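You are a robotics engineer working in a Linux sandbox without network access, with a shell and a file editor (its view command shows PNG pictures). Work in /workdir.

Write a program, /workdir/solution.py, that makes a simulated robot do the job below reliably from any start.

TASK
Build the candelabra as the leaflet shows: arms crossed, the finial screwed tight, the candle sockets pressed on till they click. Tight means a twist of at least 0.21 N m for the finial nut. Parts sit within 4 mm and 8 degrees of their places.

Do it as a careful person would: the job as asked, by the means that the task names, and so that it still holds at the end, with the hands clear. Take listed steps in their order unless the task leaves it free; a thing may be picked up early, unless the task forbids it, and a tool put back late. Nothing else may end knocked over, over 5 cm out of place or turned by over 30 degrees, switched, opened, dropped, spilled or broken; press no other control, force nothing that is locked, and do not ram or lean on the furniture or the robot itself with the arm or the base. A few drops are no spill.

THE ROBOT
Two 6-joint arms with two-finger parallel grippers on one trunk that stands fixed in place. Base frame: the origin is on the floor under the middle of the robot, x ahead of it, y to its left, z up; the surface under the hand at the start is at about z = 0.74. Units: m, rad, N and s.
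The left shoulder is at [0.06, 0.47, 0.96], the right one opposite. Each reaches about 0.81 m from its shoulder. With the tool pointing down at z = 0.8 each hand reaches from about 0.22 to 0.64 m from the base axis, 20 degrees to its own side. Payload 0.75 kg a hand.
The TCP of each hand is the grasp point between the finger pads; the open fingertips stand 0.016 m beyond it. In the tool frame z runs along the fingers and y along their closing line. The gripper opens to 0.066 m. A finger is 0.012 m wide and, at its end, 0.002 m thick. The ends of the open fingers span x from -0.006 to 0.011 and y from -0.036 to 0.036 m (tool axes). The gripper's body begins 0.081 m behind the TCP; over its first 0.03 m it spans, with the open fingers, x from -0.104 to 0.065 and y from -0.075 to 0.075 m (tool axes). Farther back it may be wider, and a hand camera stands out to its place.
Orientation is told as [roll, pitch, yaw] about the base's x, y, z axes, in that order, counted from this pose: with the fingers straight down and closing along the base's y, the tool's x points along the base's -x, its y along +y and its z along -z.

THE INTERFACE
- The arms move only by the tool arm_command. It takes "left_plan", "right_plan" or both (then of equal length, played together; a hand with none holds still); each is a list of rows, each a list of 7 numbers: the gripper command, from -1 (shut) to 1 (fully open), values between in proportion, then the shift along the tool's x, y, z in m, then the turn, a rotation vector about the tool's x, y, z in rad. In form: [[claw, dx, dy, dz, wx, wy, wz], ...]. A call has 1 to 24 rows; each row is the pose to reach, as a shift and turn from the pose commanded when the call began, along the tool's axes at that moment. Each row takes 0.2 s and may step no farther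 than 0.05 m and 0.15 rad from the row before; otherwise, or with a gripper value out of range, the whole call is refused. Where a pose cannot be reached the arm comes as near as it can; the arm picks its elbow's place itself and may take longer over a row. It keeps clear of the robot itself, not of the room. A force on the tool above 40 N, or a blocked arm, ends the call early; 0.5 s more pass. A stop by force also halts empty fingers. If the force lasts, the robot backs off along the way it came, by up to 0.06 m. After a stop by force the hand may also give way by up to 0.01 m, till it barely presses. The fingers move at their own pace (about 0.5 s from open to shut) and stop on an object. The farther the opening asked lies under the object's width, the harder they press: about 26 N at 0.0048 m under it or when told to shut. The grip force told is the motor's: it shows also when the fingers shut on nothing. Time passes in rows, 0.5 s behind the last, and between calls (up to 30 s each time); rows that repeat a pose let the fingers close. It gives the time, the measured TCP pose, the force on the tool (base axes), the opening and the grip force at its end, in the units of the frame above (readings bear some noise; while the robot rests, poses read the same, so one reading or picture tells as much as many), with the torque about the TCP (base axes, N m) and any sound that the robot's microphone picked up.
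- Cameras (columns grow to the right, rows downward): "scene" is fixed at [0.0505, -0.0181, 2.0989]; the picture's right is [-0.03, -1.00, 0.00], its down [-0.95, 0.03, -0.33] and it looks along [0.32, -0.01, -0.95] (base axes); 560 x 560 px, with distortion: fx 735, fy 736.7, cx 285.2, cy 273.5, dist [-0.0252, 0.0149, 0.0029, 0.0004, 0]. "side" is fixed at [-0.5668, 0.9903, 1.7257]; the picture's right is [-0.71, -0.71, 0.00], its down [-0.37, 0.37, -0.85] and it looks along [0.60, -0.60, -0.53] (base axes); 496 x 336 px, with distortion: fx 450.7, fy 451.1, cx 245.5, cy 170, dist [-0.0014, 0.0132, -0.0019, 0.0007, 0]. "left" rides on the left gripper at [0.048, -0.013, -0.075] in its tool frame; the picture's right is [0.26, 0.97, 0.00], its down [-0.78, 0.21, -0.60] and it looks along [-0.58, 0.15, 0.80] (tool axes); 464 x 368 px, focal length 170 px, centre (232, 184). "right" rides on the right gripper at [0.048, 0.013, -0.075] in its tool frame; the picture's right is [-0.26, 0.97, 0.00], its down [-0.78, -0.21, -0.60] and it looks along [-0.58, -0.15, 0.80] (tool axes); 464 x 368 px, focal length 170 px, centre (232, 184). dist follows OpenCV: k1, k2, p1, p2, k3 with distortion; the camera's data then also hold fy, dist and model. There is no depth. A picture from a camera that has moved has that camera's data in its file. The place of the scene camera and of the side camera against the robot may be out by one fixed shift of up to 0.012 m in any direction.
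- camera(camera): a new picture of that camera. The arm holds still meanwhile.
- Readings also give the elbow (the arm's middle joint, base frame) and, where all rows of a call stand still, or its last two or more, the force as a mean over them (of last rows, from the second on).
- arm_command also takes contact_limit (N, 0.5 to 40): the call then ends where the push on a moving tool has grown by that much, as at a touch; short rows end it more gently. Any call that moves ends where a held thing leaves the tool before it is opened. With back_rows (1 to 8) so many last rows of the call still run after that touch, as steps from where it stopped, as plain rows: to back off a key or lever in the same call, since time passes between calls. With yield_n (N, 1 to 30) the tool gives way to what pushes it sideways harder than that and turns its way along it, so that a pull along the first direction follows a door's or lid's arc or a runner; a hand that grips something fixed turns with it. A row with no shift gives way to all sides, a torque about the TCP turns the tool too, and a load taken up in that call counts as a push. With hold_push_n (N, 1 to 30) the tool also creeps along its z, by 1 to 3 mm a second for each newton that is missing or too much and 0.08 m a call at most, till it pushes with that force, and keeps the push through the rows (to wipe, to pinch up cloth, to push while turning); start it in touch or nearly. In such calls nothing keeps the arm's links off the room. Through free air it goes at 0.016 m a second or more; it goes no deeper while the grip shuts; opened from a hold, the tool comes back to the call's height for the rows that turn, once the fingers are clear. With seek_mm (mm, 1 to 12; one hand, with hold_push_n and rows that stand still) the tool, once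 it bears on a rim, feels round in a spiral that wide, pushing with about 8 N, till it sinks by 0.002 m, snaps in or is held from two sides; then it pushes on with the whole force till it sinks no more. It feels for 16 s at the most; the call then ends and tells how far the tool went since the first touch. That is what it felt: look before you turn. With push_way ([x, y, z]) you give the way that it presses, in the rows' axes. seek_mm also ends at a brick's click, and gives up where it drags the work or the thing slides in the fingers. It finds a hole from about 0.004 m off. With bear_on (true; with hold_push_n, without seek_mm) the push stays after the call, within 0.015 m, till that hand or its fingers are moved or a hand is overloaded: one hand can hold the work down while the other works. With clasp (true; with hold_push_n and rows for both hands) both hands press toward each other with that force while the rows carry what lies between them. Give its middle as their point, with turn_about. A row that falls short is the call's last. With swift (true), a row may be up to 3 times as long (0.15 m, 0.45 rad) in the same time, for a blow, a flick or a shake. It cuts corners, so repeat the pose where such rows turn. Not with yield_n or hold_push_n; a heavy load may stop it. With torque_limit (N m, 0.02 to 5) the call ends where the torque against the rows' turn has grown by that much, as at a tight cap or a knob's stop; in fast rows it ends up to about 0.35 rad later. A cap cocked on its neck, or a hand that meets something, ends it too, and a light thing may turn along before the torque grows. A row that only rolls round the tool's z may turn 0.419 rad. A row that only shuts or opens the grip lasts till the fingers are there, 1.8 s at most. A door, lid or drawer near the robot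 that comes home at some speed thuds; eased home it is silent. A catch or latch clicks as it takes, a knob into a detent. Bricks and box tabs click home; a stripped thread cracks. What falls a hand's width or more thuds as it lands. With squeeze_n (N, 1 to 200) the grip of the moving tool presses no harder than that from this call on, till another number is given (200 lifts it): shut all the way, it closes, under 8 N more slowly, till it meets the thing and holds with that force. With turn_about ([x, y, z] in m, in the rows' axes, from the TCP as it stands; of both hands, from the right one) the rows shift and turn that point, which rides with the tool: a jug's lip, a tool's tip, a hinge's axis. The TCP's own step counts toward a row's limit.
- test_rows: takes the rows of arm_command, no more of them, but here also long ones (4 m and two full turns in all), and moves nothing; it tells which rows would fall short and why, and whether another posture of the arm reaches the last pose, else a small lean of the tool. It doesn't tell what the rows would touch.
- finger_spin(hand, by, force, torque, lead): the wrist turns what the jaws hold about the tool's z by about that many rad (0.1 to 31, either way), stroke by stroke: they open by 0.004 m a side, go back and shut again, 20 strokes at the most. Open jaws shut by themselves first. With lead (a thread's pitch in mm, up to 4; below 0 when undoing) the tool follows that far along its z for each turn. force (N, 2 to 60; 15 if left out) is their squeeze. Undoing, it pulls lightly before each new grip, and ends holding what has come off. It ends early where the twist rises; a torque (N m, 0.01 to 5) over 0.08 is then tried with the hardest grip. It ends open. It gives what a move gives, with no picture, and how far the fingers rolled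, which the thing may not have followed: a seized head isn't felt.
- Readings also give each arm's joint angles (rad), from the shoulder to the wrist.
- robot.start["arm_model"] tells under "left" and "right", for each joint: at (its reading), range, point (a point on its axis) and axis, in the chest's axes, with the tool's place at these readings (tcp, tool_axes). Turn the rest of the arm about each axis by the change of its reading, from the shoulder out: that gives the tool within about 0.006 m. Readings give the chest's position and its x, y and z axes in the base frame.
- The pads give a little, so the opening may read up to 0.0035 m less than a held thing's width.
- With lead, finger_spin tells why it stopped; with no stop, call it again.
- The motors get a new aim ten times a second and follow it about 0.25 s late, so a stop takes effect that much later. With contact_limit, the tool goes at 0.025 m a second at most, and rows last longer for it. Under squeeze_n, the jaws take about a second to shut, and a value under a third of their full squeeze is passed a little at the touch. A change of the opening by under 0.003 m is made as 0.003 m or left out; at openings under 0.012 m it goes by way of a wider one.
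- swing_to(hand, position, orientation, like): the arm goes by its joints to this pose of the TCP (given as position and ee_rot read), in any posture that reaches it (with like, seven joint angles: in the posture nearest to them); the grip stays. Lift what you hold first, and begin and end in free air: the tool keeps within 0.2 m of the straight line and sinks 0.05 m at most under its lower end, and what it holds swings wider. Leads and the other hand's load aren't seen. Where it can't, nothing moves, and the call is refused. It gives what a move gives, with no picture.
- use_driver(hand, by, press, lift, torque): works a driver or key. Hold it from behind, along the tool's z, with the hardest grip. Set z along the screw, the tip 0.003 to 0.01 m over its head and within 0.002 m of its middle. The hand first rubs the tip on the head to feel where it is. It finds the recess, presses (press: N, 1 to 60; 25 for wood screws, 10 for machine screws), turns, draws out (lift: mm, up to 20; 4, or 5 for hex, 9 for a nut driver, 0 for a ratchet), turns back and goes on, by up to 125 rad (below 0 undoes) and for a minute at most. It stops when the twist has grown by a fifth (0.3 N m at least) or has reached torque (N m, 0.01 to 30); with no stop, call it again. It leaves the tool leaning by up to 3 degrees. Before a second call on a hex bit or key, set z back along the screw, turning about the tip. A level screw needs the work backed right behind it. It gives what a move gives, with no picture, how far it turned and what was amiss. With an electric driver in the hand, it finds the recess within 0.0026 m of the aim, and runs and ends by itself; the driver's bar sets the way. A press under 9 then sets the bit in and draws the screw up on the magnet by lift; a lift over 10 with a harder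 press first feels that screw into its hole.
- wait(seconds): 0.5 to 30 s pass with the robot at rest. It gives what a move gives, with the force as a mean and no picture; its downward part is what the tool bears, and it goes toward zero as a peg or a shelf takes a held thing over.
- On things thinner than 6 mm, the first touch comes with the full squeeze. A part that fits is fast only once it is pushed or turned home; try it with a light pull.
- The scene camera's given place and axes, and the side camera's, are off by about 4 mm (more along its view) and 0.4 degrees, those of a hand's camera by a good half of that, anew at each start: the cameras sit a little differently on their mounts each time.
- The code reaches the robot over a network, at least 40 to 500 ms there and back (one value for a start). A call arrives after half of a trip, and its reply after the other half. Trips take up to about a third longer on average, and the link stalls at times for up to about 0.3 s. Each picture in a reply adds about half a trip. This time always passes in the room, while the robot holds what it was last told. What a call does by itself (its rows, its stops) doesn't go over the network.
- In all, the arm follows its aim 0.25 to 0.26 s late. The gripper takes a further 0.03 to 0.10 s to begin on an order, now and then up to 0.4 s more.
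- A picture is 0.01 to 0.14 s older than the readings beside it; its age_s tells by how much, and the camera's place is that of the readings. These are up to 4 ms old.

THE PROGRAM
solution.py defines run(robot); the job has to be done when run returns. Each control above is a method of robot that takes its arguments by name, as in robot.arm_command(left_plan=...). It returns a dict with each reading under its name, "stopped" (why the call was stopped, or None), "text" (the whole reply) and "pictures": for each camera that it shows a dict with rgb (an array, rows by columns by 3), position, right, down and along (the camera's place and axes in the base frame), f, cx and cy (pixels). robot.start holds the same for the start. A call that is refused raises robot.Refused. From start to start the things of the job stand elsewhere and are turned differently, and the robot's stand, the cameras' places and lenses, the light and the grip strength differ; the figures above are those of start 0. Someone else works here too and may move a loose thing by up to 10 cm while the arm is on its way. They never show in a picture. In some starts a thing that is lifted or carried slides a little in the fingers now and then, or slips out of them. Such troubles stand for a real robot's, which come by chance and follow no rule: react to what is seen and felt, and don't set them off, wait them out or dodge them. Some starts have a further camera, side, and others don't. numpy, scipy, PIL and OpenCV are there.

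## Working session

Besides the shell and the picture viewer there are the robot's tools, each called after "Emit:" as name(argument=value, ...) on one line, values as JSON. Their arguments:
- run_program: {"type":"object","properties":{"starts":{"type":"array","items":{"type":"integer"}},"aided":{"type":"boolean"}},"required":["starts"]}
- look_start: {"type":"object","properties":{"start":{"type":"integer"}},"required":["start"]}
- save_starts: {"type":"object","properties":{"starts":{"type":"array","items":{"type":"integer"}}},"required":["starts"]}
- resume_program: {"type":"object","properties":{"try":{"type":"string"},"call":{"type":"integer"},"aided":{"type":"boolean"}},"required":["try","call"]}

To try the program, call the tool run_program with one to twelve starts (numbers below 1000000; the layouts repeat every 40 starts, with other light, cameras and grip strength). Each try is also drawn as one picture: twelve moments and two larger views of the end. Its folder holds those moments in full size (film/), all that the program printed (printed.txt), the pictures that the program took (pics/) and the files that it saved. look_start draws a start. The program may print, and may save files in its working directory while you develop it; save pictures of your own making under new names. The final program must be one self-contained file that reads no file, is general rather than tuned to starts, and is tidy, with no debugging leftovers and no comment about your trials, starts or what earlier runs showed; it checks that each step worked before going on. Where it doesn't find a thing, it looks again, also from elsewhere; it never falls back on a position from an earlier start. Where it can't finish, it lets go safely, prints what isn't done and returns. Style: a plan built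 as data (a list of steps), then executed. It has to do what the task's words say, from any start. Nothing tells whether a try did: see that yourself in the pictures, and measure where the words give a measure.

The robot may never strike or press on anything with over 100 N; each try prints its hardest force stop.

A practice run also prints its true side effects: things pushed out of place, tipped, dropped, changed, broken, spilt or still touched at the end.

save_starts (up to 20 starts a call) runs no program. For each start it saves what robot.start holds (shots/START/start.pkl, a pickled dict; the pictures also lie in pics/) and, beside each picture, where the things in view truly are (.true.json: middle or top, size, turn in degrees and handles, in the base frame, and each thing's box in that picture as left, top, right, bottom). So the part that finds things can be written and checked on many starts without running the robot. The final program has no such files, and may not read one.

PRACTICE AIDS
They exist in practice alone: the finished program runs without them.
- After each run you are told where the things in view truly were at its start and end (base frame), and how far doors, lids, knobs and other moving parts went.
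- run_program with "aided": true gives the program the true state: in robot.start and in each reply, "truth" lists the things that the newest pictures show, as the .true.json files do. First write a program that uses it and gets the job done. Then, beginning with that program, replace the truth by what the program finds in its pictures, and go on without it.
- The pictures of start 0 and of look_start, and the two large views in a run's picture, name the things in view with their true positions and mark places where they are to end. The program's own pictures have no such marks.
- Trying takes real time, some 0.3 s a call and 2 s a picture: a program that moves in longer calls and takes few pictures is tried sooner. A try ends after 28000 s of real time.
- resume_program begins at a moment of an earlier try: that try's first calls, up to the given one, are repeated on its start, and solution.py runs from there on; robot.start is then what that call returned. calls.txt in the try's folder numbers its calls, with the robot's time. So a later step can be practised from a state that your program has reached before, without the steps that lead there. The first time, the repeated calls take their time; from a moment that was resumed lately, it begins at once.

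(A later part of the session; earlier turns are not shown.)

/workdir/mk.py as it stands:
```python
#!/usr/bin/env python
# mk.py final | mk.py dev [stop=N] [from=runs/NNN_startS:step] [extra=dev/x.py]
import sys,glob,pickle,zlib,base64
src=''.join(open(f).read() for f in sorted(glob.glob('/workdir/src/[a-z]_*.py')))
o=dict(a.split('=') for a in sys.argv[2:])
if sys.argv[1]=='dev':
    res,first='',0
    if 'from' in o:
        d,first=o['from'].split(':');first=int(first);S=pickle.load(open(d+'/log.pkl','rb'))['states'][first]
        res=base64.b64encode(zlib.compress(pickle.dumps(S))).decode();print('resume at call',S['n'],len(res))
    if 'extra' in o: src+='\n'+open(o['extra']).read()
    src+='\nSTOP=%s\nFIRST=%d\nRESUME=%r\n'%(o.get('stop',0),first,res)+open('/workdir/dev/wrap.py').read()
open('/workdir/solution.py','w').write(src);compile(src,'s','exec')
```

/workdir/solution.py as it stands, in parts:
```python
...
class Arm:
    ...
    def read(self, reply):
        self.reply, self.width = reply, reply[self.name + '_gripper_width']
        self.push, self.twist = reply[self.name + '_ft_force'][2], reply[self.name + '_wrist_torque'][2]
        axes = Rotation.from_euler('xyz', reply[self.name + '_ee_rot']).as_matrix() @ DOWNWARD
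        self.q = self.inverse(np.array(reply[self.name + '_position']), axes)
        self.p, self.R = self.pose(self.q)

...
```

```bash
cd /workdir && sed -n '/^class Arm/,/^class Overhead/p' src/c_arm.py | sed -n '60,260p'; python3 show.py runs/073_start186 calls 954 1003 | cut -c1-150
```

```text
        return any(sound in line for line in self.reply['text'].splitlines() if 'heard' in line for sound in sounds)

    def look(self):
        view = View(self.robot.camera(camera=self.name)['pictures'][self.name])
        view.eye, view.q = self, self.q
        view.c, view.R = self.camera(self.q)
        view.hide_fingers([self.p + finger_points(self.width, side, (0.016, -0.06)) @ self.R.T for side in (-1, 1)])
        return view

    def rows_between(self, a, b):
        if np.allclose(a[:5], b[:5]):
            return int(abs(b[5] - a[5]) / 0.4) + 1
        poses = [self.chain(q) for q in np.linspace(a, b, 7)]
        return int(6 * max(max(np.linalg.norm(end - p) / 0.046, np.linalg.norm(turn_of(R.T @ axes)) / 0.14)
                           for (_, p, R), (_, end, axes) in zip(poses, poses[1:]))) + 1

    def send(self, aims, lenient=False, **options):
        """Command these joint angles one after the other; unless lenient, it is a failure to fall short of them."""
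        steps = []
        for a, b in zip([self.aim, *aims], aims):
            count = self.rows_between(a, b)
            steps += [a + (b - a) * (k + 1) / count for k in range(count)]
        claw = float(np.clip(2 * self.opening / WIDEST - 1, -1, 1))
        for first in range(0, len(steps), 24):
            _, p0, R0 = self.chain(self.aim)
            rows = [[claw, *(R0.T @ (p - p0)).round(7).tolist(), *turn_of(R0.T @ R).round(7).tolist()]
                    for _, p, R in map(self.chain, steps[first:first + 24])]
            self.read(self.robot.arm_command(**{self.name + '_plan': rows}, **options))
            self.aim = steps[first + len(rows) - 1]
            if self.reply['stopped'] or 'out of reach' in self.reply['text'] and not lenient:
                self.aim = self.q - self.lag.mean(axis=0)
                if 'torque_limit' in options:
                    return
                raise Failed(self.reply['stopped'] or f'the {self.name} arm fell short of its goal')

    def follow(self, path):
        """Pass through these joint angles; each command leads by the lag that friction gives the joint."""
        aims, lag = [], self.q - self.aim
        for before, q in zip([self.q, *path], path):
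            lag = np.where(q - before > 3e-4, self.lag[0], np.where(q - before < -3e-4, self.lag[1], lag))
            aims.append(q - lag)
        self.send(aims)

    def straight(self, p, R, step=0.03):
        """The joint angles along the straight line to a tool pose; it ends with a short step."""
        shift, twist = p - self.p, turn_of(self.R.T @ R)
        count = int(max(np.linalg.norm(shift) / step, np.linalg.norm(twist) / (3.5 * step))) + 1
        path = [self.joints(self.p + shift * t, self.R @ turn(twist * t), 0.06)
                for t in np.r_[1:count, count - 0.3, count] / count]
        if any(q is None for q in path) or np.abs(np.diff([self.q, *path], axis=0)).max() > 1:
            raise Failed(f'the {self.name} arm cannot go straight there')
        return path

    def line(self, p, R=None, step=0.03):
        self.follow(self.straight(p, self.R if R is None else R, step))

    def settle(self, p, R, tolerance=0.001):
        """Take up what friction has left of the way to a tool pose."""
        goal = self.straight(p, R)[-1]
        for _ in range(3):
            if np.linalg.norm(self.p - p) < tolerance or self.push > TOUCH:
                break
            left, lag = goal - self.q, self.q - self.aim
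            lag = np.where(left > 0, np.minimum(self.lag[0], lag), np.maximum(self.lag[1], lag))
            self.send([np.where(abs(left) > np.array([1, 1.5, 2, 3, 3, 6]) / 1000, goal - lag, self.aim)])

    def holding(self, q=None):
        """The part in the hand, where it is at these joint angles."""
        p, R = self.pose(self.q if q is None else q)
        return self.held.moved(p + R @ self.held.p, R @ self.held.R)

    def relative(self, part):
        """The part in the tool's frame."""
        return part.moved(self.R.T @ (part.p - self.p), self.R.T @ part.R)

    def lowered(self, q, offset, z):
        """These joint angles with the shoulder turned so that the tool's point `offset` is at the height z."""
        for _ in range(3):
            p, R = self.pose(q)
            point = p + R @ offset
            q = q + SHOULDER_JOINT * (point[2] - z) / ((point - self.shoulder) @ level(q[0]))
        return q

    def poise(self, p, R, offset, height, tolerance):
        """Come to rest `height` above a tool pose, so that the shoulder alone will bring the tool's point `offset`
        down on its place. Dying swings leave each joint in the middle of its friction; the wrist does the rest."""
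        goal, target = self.joints(p, R, 0.1), p + R @ offset
        if goal is None:
            raise Failed(f'the {self.name} arm does not reach the place')
        self.follow([self.lowered(goal, offset, target[2] + height + 0.004)])
        middle = self.lag.mean(axis=0)
        aim = self.lowered(goal, offset, target[2] + height) - np.r_[0, self.lag[0, 1], middle[2:]]
        self.send([aim + SWING * size for size in DYING])

        def landing(q):
            place, axes = self.pose(self.lowered(q, offset, target[2]))
            return (place + axes @ offset)[:2]

        for tries in range(8):
            miss = target[:2] - landing(self.q)
            if np.linalg.norm(miss) < tolerance * (1 + 0.1 * tries):
                break
            slope = np.array([landing(self.q + 0.001 * joint) - landing(self.q) for joint in np.eye(6)[3:5]]).T / 0.001
            middle[3:5] += (self.q - self.aim - middle)[3:5] / (tries + 2)
            aim[3:5] = self.q[3:5] + np.linalg.solve(slope.T @ slope + 0.0004 * np.eye(2), slope.T @ miss) - middle[3:5]
            self.send([aim + SWING * [0, 0, 0, 1, 1, 0] * size for size in DYING])

    def sink(self, offset, z):
        """Lower the tool's point `offset` to the height z by the shoulder alone; gives the height it came to."""
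        left = self.lowered(self.q, offset, z)[1] - self.lag[0, 1] - self.aim[1]
        count = int(abs(left) / 0.006) + 1
        self.send([self.aim + SHOULDER_JOINT * left * (k + 1) / count for k in range(count)])
        return (self.p + self.R @ offset)[2]

    def compliance(self, offset):
        """How far each joint's command has to lead for a newton of downward push at the tool's point `offset`."""
        heights = np.array([(p + R @ offset)[2] for p, R in map(self.pose, [self.q, *(self.q + 0.001 * np.eye(6))])])
        return (heights[0] - heights[1:]) / 0.001 / STIFFNESS

    def grip(self, opening):
        self.opening = opening
        self.send([self.aim], lenient=True, squeeze_n=200)

    def reset(self, q):
        """Go to these joint angles by the robot's own means, so that the commanded pose is known exactly."""
        _, p, R = self.chain(q)
        angles = Rotation.from_matrix(R @ DOWNWARD).as_euler('xyz')
        like = np.insert(q * [-self.side, 1, 1, -self.side, 1, -self.side], 2, 0)
        self.read(self.robot.swing_to(hand=self.name, position=p.tolist(), orientation=angles.tolist(),
                                      like=like.tolist()))
        self.aim = q


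class Overhead:
954 r sink [0.299  0.0837 0.9829] hd 59.7 lag [  2  -8  29  -3 -13   4] F [-0.7, -2.1, 2.6] M [0.04, 0.04, -0.01] w 0.0185 33.3
955 r follow [0.2985 0.082  1.0006] hd 59.7 lag [  1  22  30  -1 -10   2] F [2.7, 6.1, 1.0] M [-0.11, 0.01, -0.01] w 0.0185 32.9
956 r follow [0.297  0.083  0.9941] hd 59.8 lag [ -3  -8  47  -2 -19   3] F [-2.1, -5.8, -1.7] M [0.08, -0.03, 0.0] w 0.0185 32.7
957 r poise [0.296  0.0835 0.9893] hd 60.0 lag [  3  -4  34   1 -10  -1] F [-1.6, -5.0, -1.7] M [0.11, -0.03, -0.04] w 0.0185 32.6
958 r poise [0.2994 0.0863 0.9894] hd 60.0 lag [  1   1  30   1 -10  -3] F [-0.2, -0.9, -0.4] M [-0.04, 0.05, -0.03] w 0.0185 32.6
959 r poise [0.2987 0.0856 0.9896] hd 59.9 lag [ 1  6 15 -1  5 -2] F [-2.8, -5.4, -2.1] M [0.08, 0.0, -0.02] w 0.0185 33.0
960 r poise [0.2984 0.0852 0.9883] hd 59.8 lag [ 1  7 17  1 -4 -1] F [0.6, 2.6, 0.4] M [-0.05, 0.01, -0.04] w 0.0185 32.7
961 r sink [0.3    0.0853 0.9814] hd 59.8 lag [ -1  -7  21  -1 -11  -1] F [-1.5, -2.5, 4.2] M [0.01, 0.03, -0.04] w 0.0185 33.4
962 r follow [0.2995 0.0832 0.9952] hd 59.8 lag [-1 30 24 -3 -6 -1] F [1.3, 4.7, -0.1] M [0.06, 0.03, -0.01] w 0.0185 33.2
963 r follow [0.3002 0.0828 0.996 ] hd 59.8 lag [ 3 -2 32 -5 -9  2] F [-2.2, -4.4, -1.7] M [0.08, -0.09, 0.02] w 0.0185 34.1
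964 r poise [0.3012 0.082  0.9877] hd 59.6 lag [-1  5 22 -3 -2  0] F [-2.5, -3.3, -2.2] M [0.03, -0.03, 0.02] w 0.0185 32.8
965 r poise [0.3003 0.0848 0.9867] hd 60.0 lag [ -1   5  28   2 -11  -5] F [0.6, 2.0, 0.1] M [-0.05, 0.02, -0.02] w 0.0185 32.8
966 r poise [0.3013 0.0849 0.987 ] hd 59.8 lag [ -1   5  27  -3 -10  -1] F [1.0, 0.5, 0.3] M [-0.09, 0.02, -0.02] w 0.0185 32.8
967 r poise [0.3011 0.0848 0.9872] hd 59.8 lag [-1  6 25  1 -9 -2] F [-1.0, -0.7, 0.5] M [-0.08, 0.03, 0.01] w 0.0185 33.4
968 r poise [0.3005 0.0843 0.9882] hd 59.7 lag [ 0  7 19 -1 -1  1] F [-1.3, -3.0, -1.1] M [0.03, -0.04, 0.01] w 0.0185 33.2
969 r sink [0.3006 0.0853 0.9792] hd 59.7 lag [ 1 -3 22 -2 -8  3] F [0.0, -0.8, 0.9] M [0.06, -0.02, 0.03] w 0.0185 33.2
970 r follow [0.2995 0.0839 0.9984] hd 59.6 lag [ 1 26 24  0 -6  4] F [1.7, 3.3, -0.3] M [0.03, -0.03, 0.0] w 0.0185 33.0
971 r follow [0.2985 0.0847 0.9968] hd 59.8 lag [  1 -10  44  -2 -11   7] F [-2.0, -3.6, -1.6] M [0.08, 0.02, -0.02] w 0.0185 32.8
972 r poise [0.2995 0.087  0.9869] hd 59.9 lag [ 3  6 24 -2 -8  1] F [-0.4, 0.1, 1.1] M [-0.08, 0.01, 0.0] w 0.0185 32.6
973 r poise [0.3009 0.0878 0.9873] hd 59.8 lag [ 2  6 24  2 -7  2] F [0.3, -0.5, 0.2] M [-0.04, 0.05, -0.02] w 0.0185 33.0
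974 r poise [0.3009 0.087  0.9869] hd 59.9 lag [ 2  7 23 -1 -2  0] F [-0.9, -4.0, -1.7] M [0.03, 0.01, -0.01] w 0.0185 33.5
975 r poise [0.3011 0.0869 0.9882] hd 59.9 lag [ 2  7 18 -1  1  0] F [-2.5, -4.2, -2.3] M [0.04, 0.0, 0.0] w 0.0185 32.5
976 r poise [0.301  0.0875 0.9869] hd 59.9 lag [ 1  7 22  0 -8  0] F [0.3, 1.8, 0.4] M [-0.01, -0.01, -0.02] w 0.0185 32.8
977 r sink [0.3011 0.0875 0.9824] hd 59.8 lag [ 2 -6 20 -2 -5  2] F [-2.9, -6.1, 4.0] M [-0.05, 0.07, 0.02] w 0.0185 32.8
978 r follow [0.3012 0.0864 0.9946] hd 59.8 lag [ 1 32 24 -4 -6  2] F [2.7, 5.5, 0.6] M [0.03, 0.09, 0.03] w 0.0185 33.0
979 r follow [0.2978 0.0805 0.9893] hd 59.8 lag [ 1 31 19 -4 -7 -4] F [3.3, 5.7, 0.5] M [-0.11, -0.02, -0.01] w 0.0185 32.5
980 r poise [0.2964 0.0796 0.9884] hd 59.9 lag [ 1 -3 34  2 -8 -3] F [-2.8, -4.0, -0.5] M [-0.06, 0.02, 0.01] w 0.0185 33.4
981 r poise [0.2992 0.084  0.9891] hd 59.9 lag [ 0  5 22  0 -6 -1] F [-1.5, -3.0, -1.8] M [0.09, -0.03, 0.0] w 0.0185 33.0
982 r poise [0.2985 0.0821 0.9874] hd 59.9 lag [ 0  7 20  0 -4 -3] F [-0.1, -0.8, 0.4] M [-0.08, -0.01, 0.0] w 0.0185 32.8
983 r poise [0.298  0.082  0.9856] hd 59.9 lag [ 0  8 25 -1 -9 -1] F [1.7, 4.0, 0.3] M [-0.08, -0.01, 0.03] w 0.0185 33.3
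984 r sink [0.2986 0.0826 0.984 ] hd 59.8 lag [  0  -9  24  -2 -11  -1] F [-0.6, -2.7, 4.9] M [0.07, 0.04, 0.01] w 0.0185 33.1
985 r follow [0.2979 0.0811 0.9959] hd 59.7 lag [ 0 33 18 -3  0  1] F [0.4, 0.7, -0.8] M [0.03, -0.08, 0.02] w 0.0185 33.2
986 r follow [0.2967 0.0813 1.0228] hd 59.9 lag [ -2 -14  52  -6 -19   2] F [-1.8, -5.1, -1.2] M [0.08, -0.05, -0.05] w 0.0185 32.9
988 r follow [0.3    0.0816 0.9902] hd 59.8 lag [ 1 29 19  4 -2 -7] F [2.8, 6.7, 0.1] M [-0.02, 0.05, -0.02] w 0.0185 33.0
989 r poise [0.3001 0.0827 0.99  ] hd 59.6 lag [-1  0 24 -2 -6  2] F [-0.2, -0.3, 0.4] M [-0.11, 0.02, 0.0] w 0.0185 32.3
990 r poise [0.2999 0.0855 0.99  ] hd 59.8 lag [ -1   1  26   1 -11   0] F [0.0, 0.1, 0.5] M [-0.06, -0.03, 0.0] w 0.0185 32.5
991 r poise [0.3    0.084  0.9893] hd 59.6 lag [ 0  6 18 -2  4  2] F [-1.7, -5.3, -2.0] M [0.09, -0.03, 0.0] w 0.0185 33.4
992 r poise [0.3004 0.0848 0.9895] hd 59.8 lag [ 0  7 15 -3 -3 -1] F [-1.2, 0.6, 0.7] M [-0.01, 0.06, 0.01] w 0.0185 33.2
993 r poise [0.3    0.0834 0.9877] hd 59.7 lag [-1  8 18 -3 -1  0] F [0.7, 1.1, 0.4] M [-0.13, 0.03, -0.04] w 0.0185 32.8
994 r poise [0.2999 0.0844 0.9879] hd 59.7 lag [ 0  8 18 -3 -1  1] F [0.0, -0.3, -0.5] M [-0.06, 0.07, 0.01] w 0.0185 33.0
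995 r sink [0.3004 0.0855 0.979 ] hd 59.9 lag [ 0 -2 21 -3 -9 -2] F [0.4, 0.0, 2.0] M [-0.04, 0.01, 0.02] w 0.0185 32.7
996 r follow [0.3002 0.0852 0.99  ] hd 59.9 lag [-1 44 15  0 -3 -4] F [0.6, 0.6, -0.8] M [0.01, -0.07, 0.0] w 0.0185 32.5
997 r follow [0.3007 0.0861 0.9949] hd 59.9 lag [-3 31 23  5 -9 -6] F [-0.3, -1.7, -2.3] M [0.09, -0.01, -0.02] w 0.0185 33.3
998 r poise [0.3001 0.086  0.9889] hd 59.8 lag [ 1  6 19  0 -8  0] F [-0.2, 0.7, 0.5] M [0.0, -0.01, -0.05] w 0.0185 33.4
999 r poise [0.3004 0.0849 0.986 ] hd 59.8 lag [ 1  5 29 -2 -9  1] F [-1.3, -1.8, -0.6] M [0.07, 0.01, 0.02] w 0.0185 33.1
1000 r poise [0.301  0.0864 0.9878] hd 59.7 lag [ 1  7 22 -3 -3  3] F [0.5, -0.9, 0.7] M [-0.02, -0.01, 0.0] w 0.0185 32.8
1001 r poise [0.3006 0.0855 0.987 ] hd 59.8 lag [ 1  8 20 -2 -2  1] F [-1.1, -3.0, -1.3] M [0.07, -0.03, -0.02] w 0.0185 33.1
1002 r sink [0.301  0.0867 0.9783] hd 59.8 lag [ 1  0 21 -3 -9  1] F [-0.4, -1.6, 0.2] M [-0.06, 0.03, 0.0] w 0.0185 33.3
1003 r follow [0.3006 0.0865 0.9651] hd 59.9 lag [ 1  2  7  5 -2 -6] F [-0.7, 0.9, 8.6] M [-0.2, 0.11, -0.05] w 0.0185 32.6
```

```bash
cd /workdir && ./mk.py final && python3 -c "import ast;ast.parse(open('solution.py').read())" && awk 'length>120' solution.py | wc -l && wc -l solution.py && grep -nE "open\(|truth|pickle|imwrite|TODO|debug|start [0-9]|print\(" solution.py; sed -n 1,72p solution.py; cp solution.py /tmp/final_v15a.py
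```

```text
0
2267 solution.py
2142:    print(f'The finial is tightened to {np.mean(twists[-2:]):.2f} N m.')
2254:            print(f'Could not {text}: {trouble}.')
2267:    print('Not done: ' + '; '.join(step[0] for step in left) + '.' if left else 'The candelabra is built.')
"""Build the candelabra of the leaflet with two arms.

The parts are found in the scene camera's picture and then serve as landmarks to calibrate both arms and
their cameras. The job itself is the list PLAN, which is worked off step by step; every step is checked.
"""
import collections
import contextlib
import functools
import itertools

import cv2
import numpy as np
from scipy.optimize import least_squares, linear_sum_assignment
from scipy.spatial.transform import Rotation

TABLE = 0.74
UP = np.array([0.0, 0.0, 1.0])
DOWNWARD = np.diag([-1.0, 1.0, -1.0])


class Failed(Exception):
    """A step did not work; it may be tried again."""


# ---------------------------------------------------------------- geometry

def turn(vector):
    return cv2.Rodrigues(np.asarray(vector, float))[0]


def turn_of(matrix):
    return Rotation.from_matrix(matrix).as_rotvec()


def rz(angle):
    c, s = np.cos(angle), np.sin(angle)
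    return np.array([[c, -s, 0], [s, c, 0], [0, 0, 1]])


def ry(angle):
    c, s = np.cos(angle), np.sin(angle)
    return np.array([[c, 0, s], [0, 1, 0], [-s, 0, c]])


def wrap(angle, period=2 * np.pi):
    return (angle + period / 2) % period - period / 2


def level(angle):
    """The horizontal unit vector at this angle."""
    return np.array([np.cos(angle), np.sin(angle), 0.0])


def bearing(vector):
    return np.arctan2(vector[1], vector[0])


def apart(a, b):
    """The horizontal distance between two points."""
    return np.hypot(a[0] - b[0], a[1] - b[1])


def attitude(heading, lean=0.0):
    """Tool axes: fingers down, then leaned forward along the heading; they close across it."""
    return rz(heading) @ ry(-lean) @ DOWNWARD


def ramp(value, low, high):
    return np.clip((value - low) / (high - low), 0, 1)


# ---------------------------------------------------------------- the parts
```

Emit:
run_program(starts=[210,211,212,213,214,215,216,217,218,219,232,233])

```text
start 210: the program ran to its end; ended at 1469 s after 888 calls; force stops 0; side effects: none; picture: runs/074_start210/film.png
truly, at the start (base frame, m): candelabra foot middle [0.447, 0.018, 0.824], turned -157.0 degrees; faceted bead middle [0.39, 0.268, 0.754], turned 48.0 degrees; gem spacer middle [0.224, 0.207, 0.746], turned 138.0 degrees; faceted bead middle [0.288, 0.063, 0.754], turned 179.0 degrees; candelabra arm middle [0.339, 0.153, 0.763], turned -1.0 degrees; faceted bead middle [0.223, 0.064, 0.754], turned -62.0 degrees; candelabra arm middle [0.521, 0.239, 0.763], turned -83.0 degrees; drip ring middle [0.213, -0.076, 0.747], turned 113.0 degrees; taper candle middle [0.446, -0.171, 0.8], turned -89.0 degrees; drip ring middle [0.267, -0.245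, 0.747], turned -139.0 degrees; taper candle middle [0.447, -0.223, 0.8], turned -89.0 degrees; drip ring middle [0.368, -0.412, 0.747], turned -105.0 degrees; taper candle middle [0.448, -0.275, 0.8], turned -89.0 degrees; drip ring middle [0.358, -0.247, 0.747], turned -159.0 degrees; taper candle middle [0.449, -0.327, 0.8], turned -89.0 degrees; finial nut middle [0.316, 0.379, 0.755], turned 154.0 degrees
truly, at the end (base frame, m): candelabra foot middle [0.336, 0.032, 0.824], turned -147.0 degrees; faceted bead middle [0.336, 0.032, 0.788], turned 140.0 degrees; gem spacer middle [0.336, 0.032, 0.808], turned -138.0 degrees; faceted bead middle [0.336, 0.033, 0.829], turned -150.0 degrees; candelabra arm middle [0.336, 0.032, 0.866], turned -57.0 degrees; faceted bead middle [0.336, 0.032, 0.871], turned -132.0 degrees; candelabra arm middle [0.336, 0.032, 0.908], turned -148.0 degrees; drip ring middle [0.387, -0.047, 0.882], turned -106.0 degrees; taper candle middle [0.387, -0.048, 0.949], turned 41.0 degrees; drip ring middle [0.417, 0.084, 0.924], turned 100.0 degrees; taper candle middle [0.256, -0.019, 0.991], turned -88.0 degrees; drip ring middle [0.285, 0.113, 0.882], turned 165.0 degrees; taper candle middle [0.285, 0.112, 0.949], turned -159.0 degrees; drip ring middle [0.256, -0.019, 0.924], turned -139.0 degrees; taper candle middle [0.416, 0.083, 0.991], turned -179.0 degrees; finial nut middle [0.336, 0.032, 0.921], turned 50.0 degrees
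The finial is tightened to 0.41 N m.
The candelabra is built.

start 211: the program ran to its end; ended at 1379 s after 865 calls; force stops 0; side effects: none; picture: runs/074_start211/film.png
truly, at the start (base frame, m): candelabra foot middle [0.531, 0.072, 0.824], turned -96.0 degrees; faceted bead middle [0.419, 0.404, 0.754], turned 34.0 degrees; gem spacer middle [0.555, 0.478, 0.746], turned -51.0 degrees; faceted bead middle [0.412, 0.261, 0.754], turned 44.0 degrees; candelabra arm middle [0.506, 0.202, 0.763], turned 179.0 degrees; faceted bead middle [0.521, 0.41, 0.754], turned 113.0 degrees; candelabra arm middle [0.604, 0.303, 0.763], turned 157.0 degrees; drip ring middle [0.44, -0.328, 0.747], turned -98.0 degrees; taper candle middle [0.658, -0.093, 0.8], turned -97.0 degrees; drip ring middle [0.371, -0.024, 0.747], turned -143.0 degrees; taper candle middle [0.651, -0.144, 0.8], turned -97.0 degrees; drip ring middle [0.388, 0.064, 0.747], turned -7.0 degrees; taper candle middle [0.645, -0.196, 0.8], turned -97.0 degrees; drip ring middle [0.657, 0.111, 0.747], turned 169.0 degrees; taper candle middle [0.639, -0.248, 0.8], turned -97.0 degrees; finial nut middle [0.349, 0.445, 0.755], turned 44.0 degrees
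truly, at the end (base frame, m): candelabra foot middle [0.369, 0.019, 0.824], turned -91.0 degrees; faceted bead middle [0.369, 0.02, 0.871], turned -108.0 degrees; gem spacer middle [0.369, 0.02, 0.808], turned -96.0 degrees; faceted bead middle [0.369, 0.02, 0.829], turned -107.0 degrees; candelabra arm middle [0.369, 0.019, 0.866], turned 177.0 degrees; faceted bead middle [0.369, 0.019, 0.788], turned -47.0 degrees; candelabra arm middle [0.369, 0.019, 0.908], turned 85.0 degrees; drip ring middle [0.464, 0.015, 0.882], turned 83.0 degrees; taper candle middle [0.361, -0.076, 0.991], turned -98.0 degrees; drip ring middle [0.274, 0.024, 0.882], turned -2.0 degrees; taper candle middle [0.274, 0.024, 0.949], turned -58.0 degrees; drip ring middle [0.377, 0.113, 0.924], turned 123.0 degrees; taper candle middle [0.463, 0.015, 0.949], turned -97.0 degrees; drip ring middle [0.361, -0.075, 0.924], turned 138.0 degrees; taper candle middle [0.377, 0.114, 0.991], turned -107.0 degrees; finial nut middle [0.369, 0.019, 0.921], turned 18.0 degrees
Could not thread the spacer: the spacer is not where it was.
The finial is tightened to 0.39 N m.
The candelabra is built.

start 212: the program ran to its end; ended at 1440 s after 876 calls; force stops 0; side effects: none; picture: runs/074_start212/film.png
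truly, at the start (base frame, m): candelabra foot middle [0.447, 0.074, 0.824], turned -20.0 degrees; faceted bead middle [0.244, 0.359, 0.754], turned 167.0 degrees; gem spacer middle [0.281, 0.116, 0.746], turned -158.0 degrees; faceted bead middle [0.561, 0.341, 0.754], turned -176.0 degrees; candelabra arm middle [0.579, 0.089, 0.763], turned -94.0 degrees; faceted bead middle [0.291, 0.416, 0.754], turned 177.0 degrees; candelabra arm middle [0.34, 0.226, 0.763], turned 7.0 degrees; drip ring middle [0.358, -0.421, 0.747], turned 117.0 degrees; taper candle middle [0.528, -0.172, 0.8], turned -95.0 degrees; drip ring middle [0.302, 0.014, 0.747], turned -93.0 degrees; taper candle middle [0.523, -0.224, 0.8], turned -95.0 degrees; drip ring middle [0.595, -0.418, 0.747], turned -102.0 degrees; taper candle middle [0.519, -0.275, 0.8], turned -95.0 degrees; drip ring middle [0.381, -0.247, 0.747], turned 172.0 degrees; taper candle middle [0.514, -0.327, 0.8], turned -95.0 degrees; finial nut middle [0.345, 0.333, 0.755], turned -43.0 degrees
truly, at the end (base frame, m): candelabra foot middle [0.324, 0.023, 0.824], turned 0.0 degrees; faceted bead middle [0.325, 0.024, 0.871], turned -95.0 degrees; gem spacer middle [0.324, 0.023, 0.808], turned 83.0 degrees; faceted bead middle [0.325, 0.023, 0.829], turned -68.0 degrees; candelabra arm middle [0.324, 0.023, 0.908], turned -90.0 degrees; faceted bead middle [0.324, 0.023, 0.788], turned -105.0 degrees; candelabra arm middle [0.324, 0.023, 0.866], turned -1.0 degrees; drip ring middle [0.325, -0.071, 0.924], turned 36.0 degrees; taper candle middle [0.325, -0.072, 0.991], turned -96.0 degrees; drip ring middle [0.323, 0.118, 0.924], turned 97.0 degrees; taper candle middle [0.229, 0.025, 0.949], turned -65.0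 degrees; drip ring middle [0.229, 0.025, 0.882], turned -143.0 degrees; taper candle middle [0.419, 0.022, 0.949], turned -166.0 degrees; drip ring middle [0.419, 0.023, 0.882], turned 72.0 degrees; taper candle middle [0.323, 0.119, 0.991], turned -145.0 degrees; finial nut middle [0.324, 0.023, 0.921], turned 32.0 degrees
The finial is tightened to 0.39 N m.
The candelabra is built.

start 213: the program ran to its end; ended at 1499 s after 889 calls; force stops 1, the hardest at 46 N; side effects: none; picture: runs/074_start213/film.png
truly, at the start (base frame, m): candelabra foot middle [0.487, -0.018, 0.824], turned -1.0 degrees; faceted bead middle [0.574, 0.098, 0.754], turned -19.0 degrees; gem spacer middle [0.315, 0.423, 0.746], turned -13.0 degrees; faceted bead middle [0.625, 0.347, 0.754], turned -45.0 degrees; candelabra arm middle [0.325, 0.031, 0.763], turned -105.0 degrees; faceted bead middle [0.307, 0.197, 0.754], turned 146.0 degrees; candelabra arm middle [0.494, 0.232, 0.763], turned -5.0 degrees; drip ring middle [0.309, -0.132, 0.747], turned -85.0 degrees; taper candle middle [0.621, -0.194, 0.8], turned -90.0 degrees; drip ring middle [0.349, -0.226, 0.747], turned -101.0 degrees; taper candle middle [0.621, -0.246, 0.8], turned -90.0 degrees; drip ring middle [0.421, -0.143, 0.747], turned -105.0 degrees; taper candle middle [0.621, -0.298, 0.8], turned -90.0 degrees; drip ring middle [0.335, -0.35, 0.747], turned 52.0 degrees; taper candle middle [0.621, -0.35, 0.8], turned -90.0 degrees; finial nut middle [0.515, 0.313, 0.755], turned -57.0 degrees
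truly, at the end (base frame, m): candelabra foot middle [0.324, 0.038, 0.824], turned 40.0 degrees; faceted bead middle [0.324, 0.038, 0.871], turned -71.0 degrees; gem spacer middle [0.324, 0.039, 0.808], turned 83.0 degrees; faceted bead middle [0.324, 0.039, 0.829], turned -96.0 degrees; candelabra arm middle [0.324, 0.038, 0.908], turned 131.0 degrees; faceted bead middle [0.325, 0.038, 0.788], turned -61.0 degrees; candelabra arm middle [0.324, 0.038, 0.866], turned 42.0 degrees; drip ring middle [0.395, 0.102, 0.882], turned 145.0 degrees; taper candle middle [0.253, -0.025, 0.949], turned -60.0 degrees; drip ring middle [0.263, 0.11, 0.924], turned 78.0 degrees; taper candle middle [0.386, -0.034, 0.991], turned -93.0 degrees; drip ring middle [0.386, -0.034, 0.924], turned -55.0 degrees; taper candle middle [0.262, 0.11, 0.991], turned -100.0 degrees; drip ring middle [0.253, -0.025, 0.882], turned -37.0 degrees; taper candle middle [0.395, 0.101, 0.949], turned -110.0 degrees; finial nut middle [0.324, 0.038, 0.921], turned 37.0 degrees
Could not thread the first purple bead: the candelabra is not where it was.
Could not thread the first purple bead: stopped in row 6 (left hand): the force on the tool passed its limit at 46 N (the readings are from after the stop); the commanded pose is now the measured one.
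The finial is tightened to 0.39 N m.
The candelabra is built.

start 214: the program ran to its end; ended at 1251 s after 812 calls; force stops 0; side effects: none; picture: runs/074_start214/film.png
truly, at the start (base frame, m): candelabra foot middle [0.344, 0.125, 0.824], turned 72.0 degrees; faceted bead middle [0.46, 0.303, 0.754], turned -26.0 degrees; gem spacer middle [0.256, 0.409, 0.746], turned -60.0 degrees; faceted bead middle [0.389, 0.34, 0.754], turned 9.0 degrees; candelabra arm middle [0.632, 0.303, 0.763], turned -127.0 degrees; faceted bead middle [0.327, 0.35, 0.754], turned -82.0 degrees; candelabra arm middle [0.51, 0.064, 0.763], turned 66.0 degrees; drip ring middle [0.468, -0.362, 0.747], turned 173.0 degrees; taper candle middle [0.451, -0.116, 0.8], turned -76.0 degrees; drip ring middle [0.289, -0.054, 0.747], turned -77.0 degrees; taper candle middle [0.463, -0.166, 0.8], turned -76.0 degrees; drip ring middle [0.59, -0.204, 0.747], turned -81.0 degrees; taper candle middle [0.475, -0.217, 0.8], turned -76.0 degrees; drip ring middle [0.364, -0.214, 0.747], turned -56.0 degrees; taper candle middle [0.488, -0.267, 0.8], turned -76.0 degrees; finial nut middle [0.496, 0.43, 0.755], turned 18.0 degrees
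truly, at the end (base frame, m): candelabra foot middle [0.318, 0.028, 0.824], turned 28.0 degrees; faceted bead middle [0.318, 0.029, 0.788], turned -26.0 degrees; gem spacer middle [0.319, 0.029, 0.808], turned -86.0 degrees; faceted bead middle [0.318, 0.029, 0.829], turned 169.0 degrees; candelabra arm middle [0.318, 0.028, 0.866], turned 116.0 degrees; faceted bead middle [0.317, 0.029, 0.871], turned 15.0 degrees; candelabra arm middle [0.318, 0.028, 0.908], turned 26.0 degrees; drip ring middle [0.276, 0.114, 0.882], turned 63.0 degrees; taper candle middle [0.233, -0.014, 0.991], turned -87.0 degrees; drip ring middle [0.403, 0.071, 0.924], turned 33.0 degrees; taper candle middle [0.36, -0.057, 0.949], turned -167.0 degrees; drip ring middle [0.233, -0.013, 0.924], turned -92.0 degrees; taper candle middle [0.276, 0.113, 0.949], turned -157.0 degrees; drip ring middle [0.359, -0.057, 0.882], turned 34.0 degrees; taper candle middle [0.403, 0.07, 0.991], turned -156.0 degrees; finial nut middle [0.318, 0.028, 0.921], turned 43.0 degrees
The finial is tightened to 0.38 N m.
The candelabra is built.

start 215: the program ran to its end; ended at 1888 s after 977 calls; force stops 0; side effects: none; picture: runs/074_start215/film.png
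truly, at the start (base frame, m): candelabra foot middle [0.425, -0.047, 0.824], turned -97.0 degrees; faceted bead middle [0.563, -0.001, 0.754], turned -71.0 degrees; gem spacer middle [0.524, 0.325, 0.746], turned 156.0 degrees; faceted bead middle [0.52, 0.235, 0.754], turned 176.0 degrees; candelabra arm middle [0.504, 0.102, 0.763], turned -168.0 degrees; faceted bead middle [0.404, 0.285, 0.754], turned -7.0 degrees; candelabra arm middle [0.346, 0.175, 0.763], turned 1.0 degrees; drip ring middle [0.296, -0.183, 0.747], turned 8.0 degrees; taper candle middle [0.489, -0.215, 0.8], turned -106.0 degrees; drip ring middle [0.263, -0.063, 0.747], turned -36.0 degrees; taper candle middle [0.474, -0.265, 0.8], turned -106.0 degrees; drip ring middle [0.586, -0.173, 0.747], turned 63.0 degrees; taper candle middle [0.46, -0.315, 0.8], turned -106.0 degrees; drip ring middle [0.592, -0.429, 0.747], turned 122.0 degrees; taper candle middle [0.445, -0.365, 0.8], turned -106.0 degrees; finial nut middle [0.341, 0.077, 0.755], turned 22.0 degrees
truly, at the end (base frame, m): candelabra foot middle [0.323, 0.008, 0.824], turned -77.0 degrees; faceted bead middle [0.322, 0.007, 0.871], turned -132.0 degrees; gem spacer middle [0.323, 0.007, 0.808], turned 140.0 degrees; faceted bead middle [0.323, 0.008, 0.829], turned -74.0 degrees; candelabra arm middle [0.322, 0.008, 0.908], turned -165.0 degrees; faceted bead middle [0.322, 0.008, 0.788], turned 45.0 degrees; candelabra arm middle [0.323, 0.008, 0.866], turned 105.0 degrees; drip ring middle [0.298, 0.099, 0.882], turned 148.0 degrees; taper candle middle [0.297, 0.099, 0.949], turned 54.0 degrees; drip ring middle [0.231, -0.016, 0.924], turned 65.0 degrees; taper candle middle [0.415, 0.032, 0.991], turned 43.0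 degrees; drip ring middle [0.348, -0.084, 0.882], turned 62.0 degrees; taper candle middle [0.347, -0.085, 0.949], turned -166.0 degrees; drip ring middle [0.415, 0.032, 0.924], turned -117.0 degrees; taper candle middle [0.231, -0.016, 0.991], turned -167.0 degrees; finial nut middle [0.323, 0.008, 0.921], turned 150.0 degrees
Could not thread the first arm: stopped in row 5 (left hand): the held thing left the tool; the commanded pose is now the measured one.
Could not start the finial on its thread: stopped in row 5 (left hand): the held thing left the tool; the commanded pose is now the measured one.
The finial is tightened to 0.38 N m.
The candelabra is built.

start 216: the program ran to its end; ended at 1569 s after 969 calls; force stops 0; side effects: none; picture: runs/074_start216/film.png
truly, at the start (base frame, m): candelabra foot middle [0.553, -0.009, 0.824], turned 177.0 degrees; faceted bead middle [0.351, 0.338, 0.754], turned -88.0 degrees; gem spacer middle [0.536, 0.122, 0.746], turned 22.0 degrees; faceted bead middle [0.437, 0.396, 0.754], turned 110.0 degrees; candelabra arm middle [0.375, 0.148, 0.763], turned 8.0 degrees; faceted bead middle [0.545, 0.267, 0.754], turned 154.0 degrees; candelabra arm middle [0.379, 0.235, 0.763], turned 4.0 degrees; drip ring middle [0.413, -0.398, 0.747], turned 69.0 degrees; taper candle middle [0.606, -0.135, 0.8], turned -82.0 degrees; drip ring middle [0.396, -0.103, 0.747], turned -14.0 degrees; taper candle middle [0.613, -0.187, 0.8], turned -82.0 degrees; drip ring middle [0.535, -0.412, 0.747], turned -102.0 degrees; taper candle middle [0.621, -0.238, 0.8], turned -82.0 degrees; drip ring middle [0.464, -0.197, 0.747], turned -106.0 degrees; taper candle middle [0.628, -0.29, 0.8], turned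 -82.0 degrees; finial nut middle [0.595, 0.198, 0.755], turned -84.0 degrees
truly, at the end (base frame, m): candelabra foot middle [0.315, 0.041, 0.824], turned -170.0 degrees; faceted bead middle [0.316, 0.041, 0.871], turned -93.0 degrees; gem spacer middle [0.315, 0.041, 0.808], turned 6.0 degrees; faceted bead middle [0.315, 0.04, 0.829], turned 141.0 degrees; candelabra arm middle [0.315, 0.041, 0.908], turned -79.0 degrees; faceted bead middle [0.315, 0.041, 0.788], turned -108.0 degrees; candelabra arm middle [0.315, 0.041, 0.866], turned 8.0 degrees; drip ring middle [0.409, 0.054, 0.882], turned 19.0 degrees; taper candle middle [0.333, -0.053, 0.991], turned -36.0 degrees; drip ring middle [0.334, -0.053, 0.924], turned -124.0 degrees; taper candle middle [0.221, 0.027, 0.949], turned -62.0 degrees; drip ring middle [0.221, 0.027, 0.882], turned -141.0 degrees; taper candle middle [0.409, 0.054, 0.949], turned -71.0 degrees; drip ring middle [0.297, 0.134, 0.924], turned -156.0 degrees; taper candle middle [0.297, 0.133, 0.991], turned -81.0 degrees; finial nut middle [0.315, 0.041, 0.921], turned 42.0 degrees
Could not thread the second purple bead: stopped in row 7 (left hand): the held thing left the tool; the commanded pose is now the measured one.
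The finial is tightened to 0.40 N m.
Could not put on socket 3: stopped in row 7 (right hand): the held thing left the tool; the commanded pose is now the measured one.
The candelabra is built.

start 217: the program ran to its end; ended at 1939 s after 1062 calls; force stops 0; side effects: none; picture: runs/074_start217/film.png
truly, at the start (base frame, m): candelabra foot middle [0.461, 0.034, 0.824], turned 101.0 degrees; faceted bead middle [0.459, 0.373, 0.754], turned 117.0 degrees; gem spacer middle [0.321, 0.096, 0.746], turned 78.0 degrees; faceted bead middle [0.476, 0.16, 0.754], turned 17.0 degrees; candelabra arm middle [0.318, 0.157, 0.763], turned 0.0 degrees; faceted bead middle [0.252, 0.349, 0.754], turned -122.0 degrees; candelabra arm middle [0.339, 0.219, 0.763], turned 0.0 degrees; drip ring middle [0.391, -0.334, 0.747], turned 22.0 degrees; taper candle middle [0.522, -0.172, 0.8], turned -102.0 degrees; drip ring middle [0.461, -0.094, 0.747], turned -84.0 degrees; taper candle middle [0.511, -0.223, 0.8], turned -102.0 degrees; drip ring middle [0.216, -0.101, 0.747], turned 165.0 degrees; taper candle middle [0.5, -0.274, 0.8], turned -102.0 degrees; drip ring middle [0.309, -0.202, 0.747], turned 31.0 degrees; taper candle middle [0.49, -0.324, 0.8], turned -102.0 degrees; finial nut middle [0.334, 0.351, 0.755], turned 152.0 degrees
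truly, at the end (base frame, m): candelabra foot middle [0.335, 0.028, 0.824], turned 133.0 degrees; faceted bead middle [0.335, 0.028, 0.788], turned -173.0 degrees; gem spacer middle [0.335, 0.028, 0.808], turned -22.0 degrees; faceted bead middle [0.335, 0.028, 0.829], turned 108.0 degrees; candelabra arm middle [0.335, 0.028, 0.866], turned 45.0 degrees; faceted bead middle [0.335, 0.028, 0.871], turned -62.0 degrees; candelabra arm middle [0.335, 0.028, 0.908], turned -46.0 degrees; drip ring middle [0.401, -0.041, 0.924], turned -39.0 degrees; taper candle middle [0.269, 0.096, 0.991], turned 18.0 degrees; drip ring middle [0.269, 0.096, 0.924], turned 106.0 degrees; taper candle middle [0.401, -0.041, 0.991], turned 37.0 degrees; drip ring middle [0.268, -0.04, 0.882], turned 84.0 degrees; taper candle middle [0.268, -0.04, 0.949], turned -162.0 degrees; drip ring middle [0.402, 0.095, 0.882], turned -20.0 degrees; taper candle middle [0.402, 0.095, 0.949], turned -172.0 degrees; finial nut middle [0.335, 0.028, 0.921], turned 46.0 degrees
The finial is tightened to 0.39 N m.
Could not put on socket 4: the socket is not where it was.
The candelabra is built.

start 218: the program ran to its end; ended at 1287 s after 824 calls; force stops 0; side effects: none; picture: runs/074_start218/film.png
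truly, at the start (base frame, m): candelabra foot middle [0.376, 0.004, 0.824], turned -93.0 degrees; faceted bead middle [0.502, 0.071, 0.754], turned 15.0 degrees; gem spacer middle [0.364, 0.388, 0.746], turned 148.0 degrees; faceted bead middle [0.211, 0.26, 0.754], turned -63.0 degrees; candelabra arm middle [0.418, 0.158, 0.763], turned -169.0 degrees; faceted bead middle [0.452, 0.378, 0.754], turned -31.0 degrees; candelabra arm middle [0.375, 0.279, 0.763], turned 17.0 degrees; drip ring middle [0.501, -0.083, 0.747], turned -95.0 degrees; taper candle middle [0.47, -0.172, 0.8], turned -87.0 degrees; drip ring middle [0.262, -0.314, 0.747], turned 175.0 degrees; taper candle middle [0.473, -0.224, 0.8], turned -87.0 degrees; drip ring middle [0.228, -0.068, 0.747], turned 85.0 degrees; taper candle middle [0.476, -0.276, 0.8], turned -87.0 degrees; drip ring middle [0.416, -0.45, 0.747], turned 95.0 degrees; taper candle middle [0.479, -0.328, 0.8], turned -87.0 degrees; finial nut middle [0.3, 0.369, 0.755], turned -125.0 degrees
truly, at the end (base frame, m): candelabra foot middle [0.332, 0.026, 0.824], turned -104.0 degrees; faceted bead middle [0.331, 0.026, 0.871], turned -6.0 degrees; gem spacer middle [0.331, 0.026, 0.808], turned -113.0 degrees; faceted bead middle [0.331, 0.027, 0.829], turned 67.0 degrees; candelabra arm middle [0.331, 0.027, 0.866], turned -104.0 degrees; faceted bead middle [0.332, 0.026, 0.788], turned -75.0 degrees; candelabra arm middle [0.331, 0.026, 0.908], turned -14.0 degrees; drip ring middle [0.309, -0.065, 0.882], turned -85.0 degrees; taper candle middle [0.423, 0.002, 0.991], turned 34.0 degrees; drip ring middle [0.354, 0.118, 0.882], turned 45.0 degrees; taper candle middle [0.239, 0.049, 0.991], turned 82.0 degrees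; drip ring middle [0.24, 0.05, 0.924], turned -55.0 degrees; taper candle middle [0.309, -0.066, 0.949], turned -87.0 degrees; drip ring middle [0.423, 0.002, 0.924], turned -95.0 degrees; taper candle middle [0.354, 0.118, 0.949], turned -167.0 degrees; finial nut middle [0.332, 0.026, 0.921], turned 32.0 degrees
Could not thread the first purple bead: the purple bead is not where it was.
The finial is tightened to 0.43 N m.
The candelabra is built.

start 219: the program ran to its end; ended at 1436 s after 816 calls; force stops 0; side effects: none; picture: runs/074_start219/film.png
truly, at the start (base frame, m): candelabra foot middle [0.307, 0.002, 0.824], turned 63.0 degrees; faceted bead middle [0.382, 0.363, 0.754], turned -17.0 degrees; gem spacer middle [0.406, 0.42, 0.746], turned -169.0 degrees; faceted bead middle [0.313, 0.38, 0.754], turned 40.0 degrees; candelabra arm middle [0.577, 0.079, 0.763], turned -93.0 degrees; faceted bead middle [0.225, 0.266, 0.754], turned 104.0 degrees; candelabra arm middle [0.302, 0.188, 0.763], turned 174.0 degrees; drip ring middle [0.46, 0.019, 0.747], turned 95.0 degrees; taper candle middle [0.451, -0.09, 0.8], turned -91.0 degrees; drip ring middle [0.223, -0.307, 0.747], turned 90.0 degrees; taper candle middle [0.45, -0.142, 0.8], turned -91.0 degrees; drip ring middle [0.313, -0.257, 0.747], turned 48.0 degrees; taper candle middle [0.449, -0.194, 0.8], turned -91.0 degrees; drip ring middle [0.268, -0.166, 0.747], turned -23.0 degrees; taper candle middle [0.448, -0.246, 0.8], turned -91.0 degrees; finial nut middle [0.324, 0.267, 0.755], turned 4.0 degrees
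truly, at the end (base frame, m): candelabra foot middle [0.298, 0.034, 0.824], turned 55.0 degrees; faceted bead middle [0.298, 0.034, 0.788], turned 117.0 degrees; gem spacer middle [0.298, 0.034, 0.808], turned -110.0 degrees; faceted bead middle [0.298, 0.034, 0.829], turned -129.0 degrees; candelabra arm middle [0.298, 0.034, 0.908], turned -125.0 degrees; faceted bead middle [0.298, 0.034, 0.871], turned -125.0 degrees; candelabra arm middle [0.298, 0.034, 0.866], turned -36.0 degrees; drip ring middle [0.352, 0.112, 0.924], turned -105.0 degrees; taper candle middle [0.244, -0.044, 0.991], turned -92.0 degrees; drip ring middle [0.244, -0.044, 0.924], turned -40.0 degrees; taper candle middle [0.375, -0.022, 0.949], turned 48.0 degrees; drip ring middle [0.222, 0.09, 0.882], turned 168.0 degrees; taper candle middle [0.221, 0.089, 0.949], turned -81.0 degrees; drip ring middle [0.375, -0.022, 0.882], turned 157.0 degrees; taper candle middle [0.352, 0.111, 0.991], turned 179.0 degrees; finial nut middle [0.298, 0.034, 0.921], turned 9.0 degrees
The finial is tightened to 0.39 N m.
The candelabra is built.

start 232: the program ran to its end; ended at 1276 s after 822 calls; force stops 0; side effects: none; picture: runs/074_start232/film.png
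truly, at the start (base frame, m): candelabra foot middle [0.333, 0.051, 0.824], turned -55.0 degrees; faceted bead middle [0.543, 0.341, 0.754], turned -34.0 degrees; gem spacer middle [0.477, 0.348, 0.746], turned -13.0 degrees; faceted bead middle [0.567, 0.22, 0.754], turned 2.0 degrees; candelabra arm middle [0.42, 0.191, 0.763], turned 6.0 degrees; faceted bead middle [0.365, 0.426, 0.754], turned -64.0 degrees; candelabra arm middle [0.423, 0.278, 0.763], turned 2.0 degrees; drip ring middle [0.322, -0.311, 0.747], turned 96.0 degrees; taper candle middle [0.519, -0.125, 0.8], turned -84.0 degrees; drip ring middle [0.378, -0.09, 0.747], turned -92.0 degrees; taper candle middle [0.524, -0.177, 0.8], turned -84.0 degrees; drip ring middle [0.564, -0.041, 0.747], turned 168.0 degrees; taper candle middle [0.529, -0.229, 0.8], turned -84.0 degrees; drip ring middle [0.524, 0.106, 0.747], turned -26.0 degrees; taper candle middle [0.534, -0.281, 0.8], turned -84.0 degrees; finial nut middle [0.252, 0.33, 0.755], turned -162.0 degrees
truly, at the end (base frame, m): candelabra foot middle [0.333, 0.052, 0.824], turned -55.0 degrees; faceted bead middle [0.333, 0.051, 0.788], turned 23.0 degrees; gem spacer middle [0.333, 0.052, 0.808], turned 57.0 degrees; faceted bead middle [0.333, 0.051, 0.829], turned -53.0 degrees; candelabra arm middle [0.333, 0.052, 0.908], turned 121.0 degrees; faceted bead middle [0.333, 0.051, 0.871], turned -34.0 degrees; candelabra arm middle [0.333, 0.051, 0.866], turned 35.0 degrees; drip ring middle [0.284, 0.133, 0.924], turned 26.0 degrees; taper candle middle [0.254, -0.003, 0.949], turned -55.0 degrees; drip ring middle [0.382, -0.029, 0.924], turned -161.0 degrees; taper candle middle [0.382, -0.03, 0.991], turned -75.0 degrees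; drip ring middle [0.254, -0.002, 0.882], turned -106.0 degrees; taper candle middle [0.284, 0.133, 0.991], turned -122.0 degrees; drip ring middle [0.41, 0.106, 0.882], turned -156.0 degrees; taper candle middle [0.411, 0.105, 0.949], turned -147.0 degrees; finial nut middle [0.333, 0.052, 0.921], turned 36.0 degrees
Could not clear the table round the foot: the ring is not where it was.
The finial is tightened to 0.41 N m.
The candelabra is built.

start 233: the program ran to its end; ended at 1525 s after 915 calls; force stops 0; side effects: none; picture: runs/074_start233/film.png
truly, at the start (base frame, m): candelabra foot middle [0.432, 0.083, 0.824], turned 44.0 degrees; faceted bead middle [0.568, 0.15, 0.754], turned -173.0 degrees; gem spacer middle [0.277, 0.402, 0.746], turned -98.0 degrees; faceted bead middle [0.332, 0.424, 0.754], turned -80.0 degrees; candelabra arm middle [0.471, 0.255, 0.763], turned -15.0 degrees; faceted bead middle [0.252, 0.495, 0.754], turned -48.0 degrees; candelabra arm middle [0.408, 0.336, 0.763], turned 2.0 degrees; drip ring middle [0.249, -0.032, 0.747], turned 2.0 degrees; taper candle middle [0.473, -0.062, 0.8], turned -100.0 degrees; drip ring middle [0.28, -0.111, 0.747], turned -69.0 degrees; taper candle middle [0.465, -0.114, 0.8], turned -100.0 degrees; drip ring middle [0.59, -0.305, 0.747], turned 73.0 degrees; taper candle middle [0.456, -0.165, 0.8], turned -100.0 degrees; drip ring middle [0.565, -0.186, 0.747], turned 69.0 degrees; taper candle middle [0.447, -0.216, 0.8], turned -100.0 degrees; finial nut middle [0.287, 0.199, 0.755], turned 104.0 degrees
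truly, at the end (base frame, m): candelabra foot middle [0.325, 0.021, 0.824], turned 30.0 degrees; faceted bead middle [0.325, 0.022, 0.788], turned -150.0 degrees; gem spacer middle [0.324, 0.022, 0.808], turned -9.0 degrees; faceted bead middle [0.324, 0.022, 0.829], turned 89.0 degrees; candelabra arm middle [0.325, 0.022, 0.866], turned -150.0 degrees; faceted bead middle [0.324, 0.022, 0.871], turned -139.0 degrees; candelabra arm middle [0.324, 0.021, 0.908], turned -57.0 degrees; drip ring middle [0.407, 0.068, 0.882], turned -69.0 degrees; taper candle middle [0.242, -0.026, 0.949], turned -147.0 degrees; drip ring middle [0.274, 0.101, 0.924], turned -160.0 degrees; taper candle middle [0.375, -0.059, 0.991], turned -129.0 degrees; drip ring middle [0.375, -0.059, 0.924], turned 123.0 degrees; taper candle middle [0.273, 0.101, 0.991], turned -159.0 degrees; drip ring middle [0.242, -0.026, 0.882], turned 110.0 degrees; taper candle middle [0.407, 0.068, 0.949], turned -170.0 degrees; finial nut middle [0.325, 0.021, 0.921], turned -50.0 degrees
The finial is tightened to 0.40 N m.
The candelabra is built.
```

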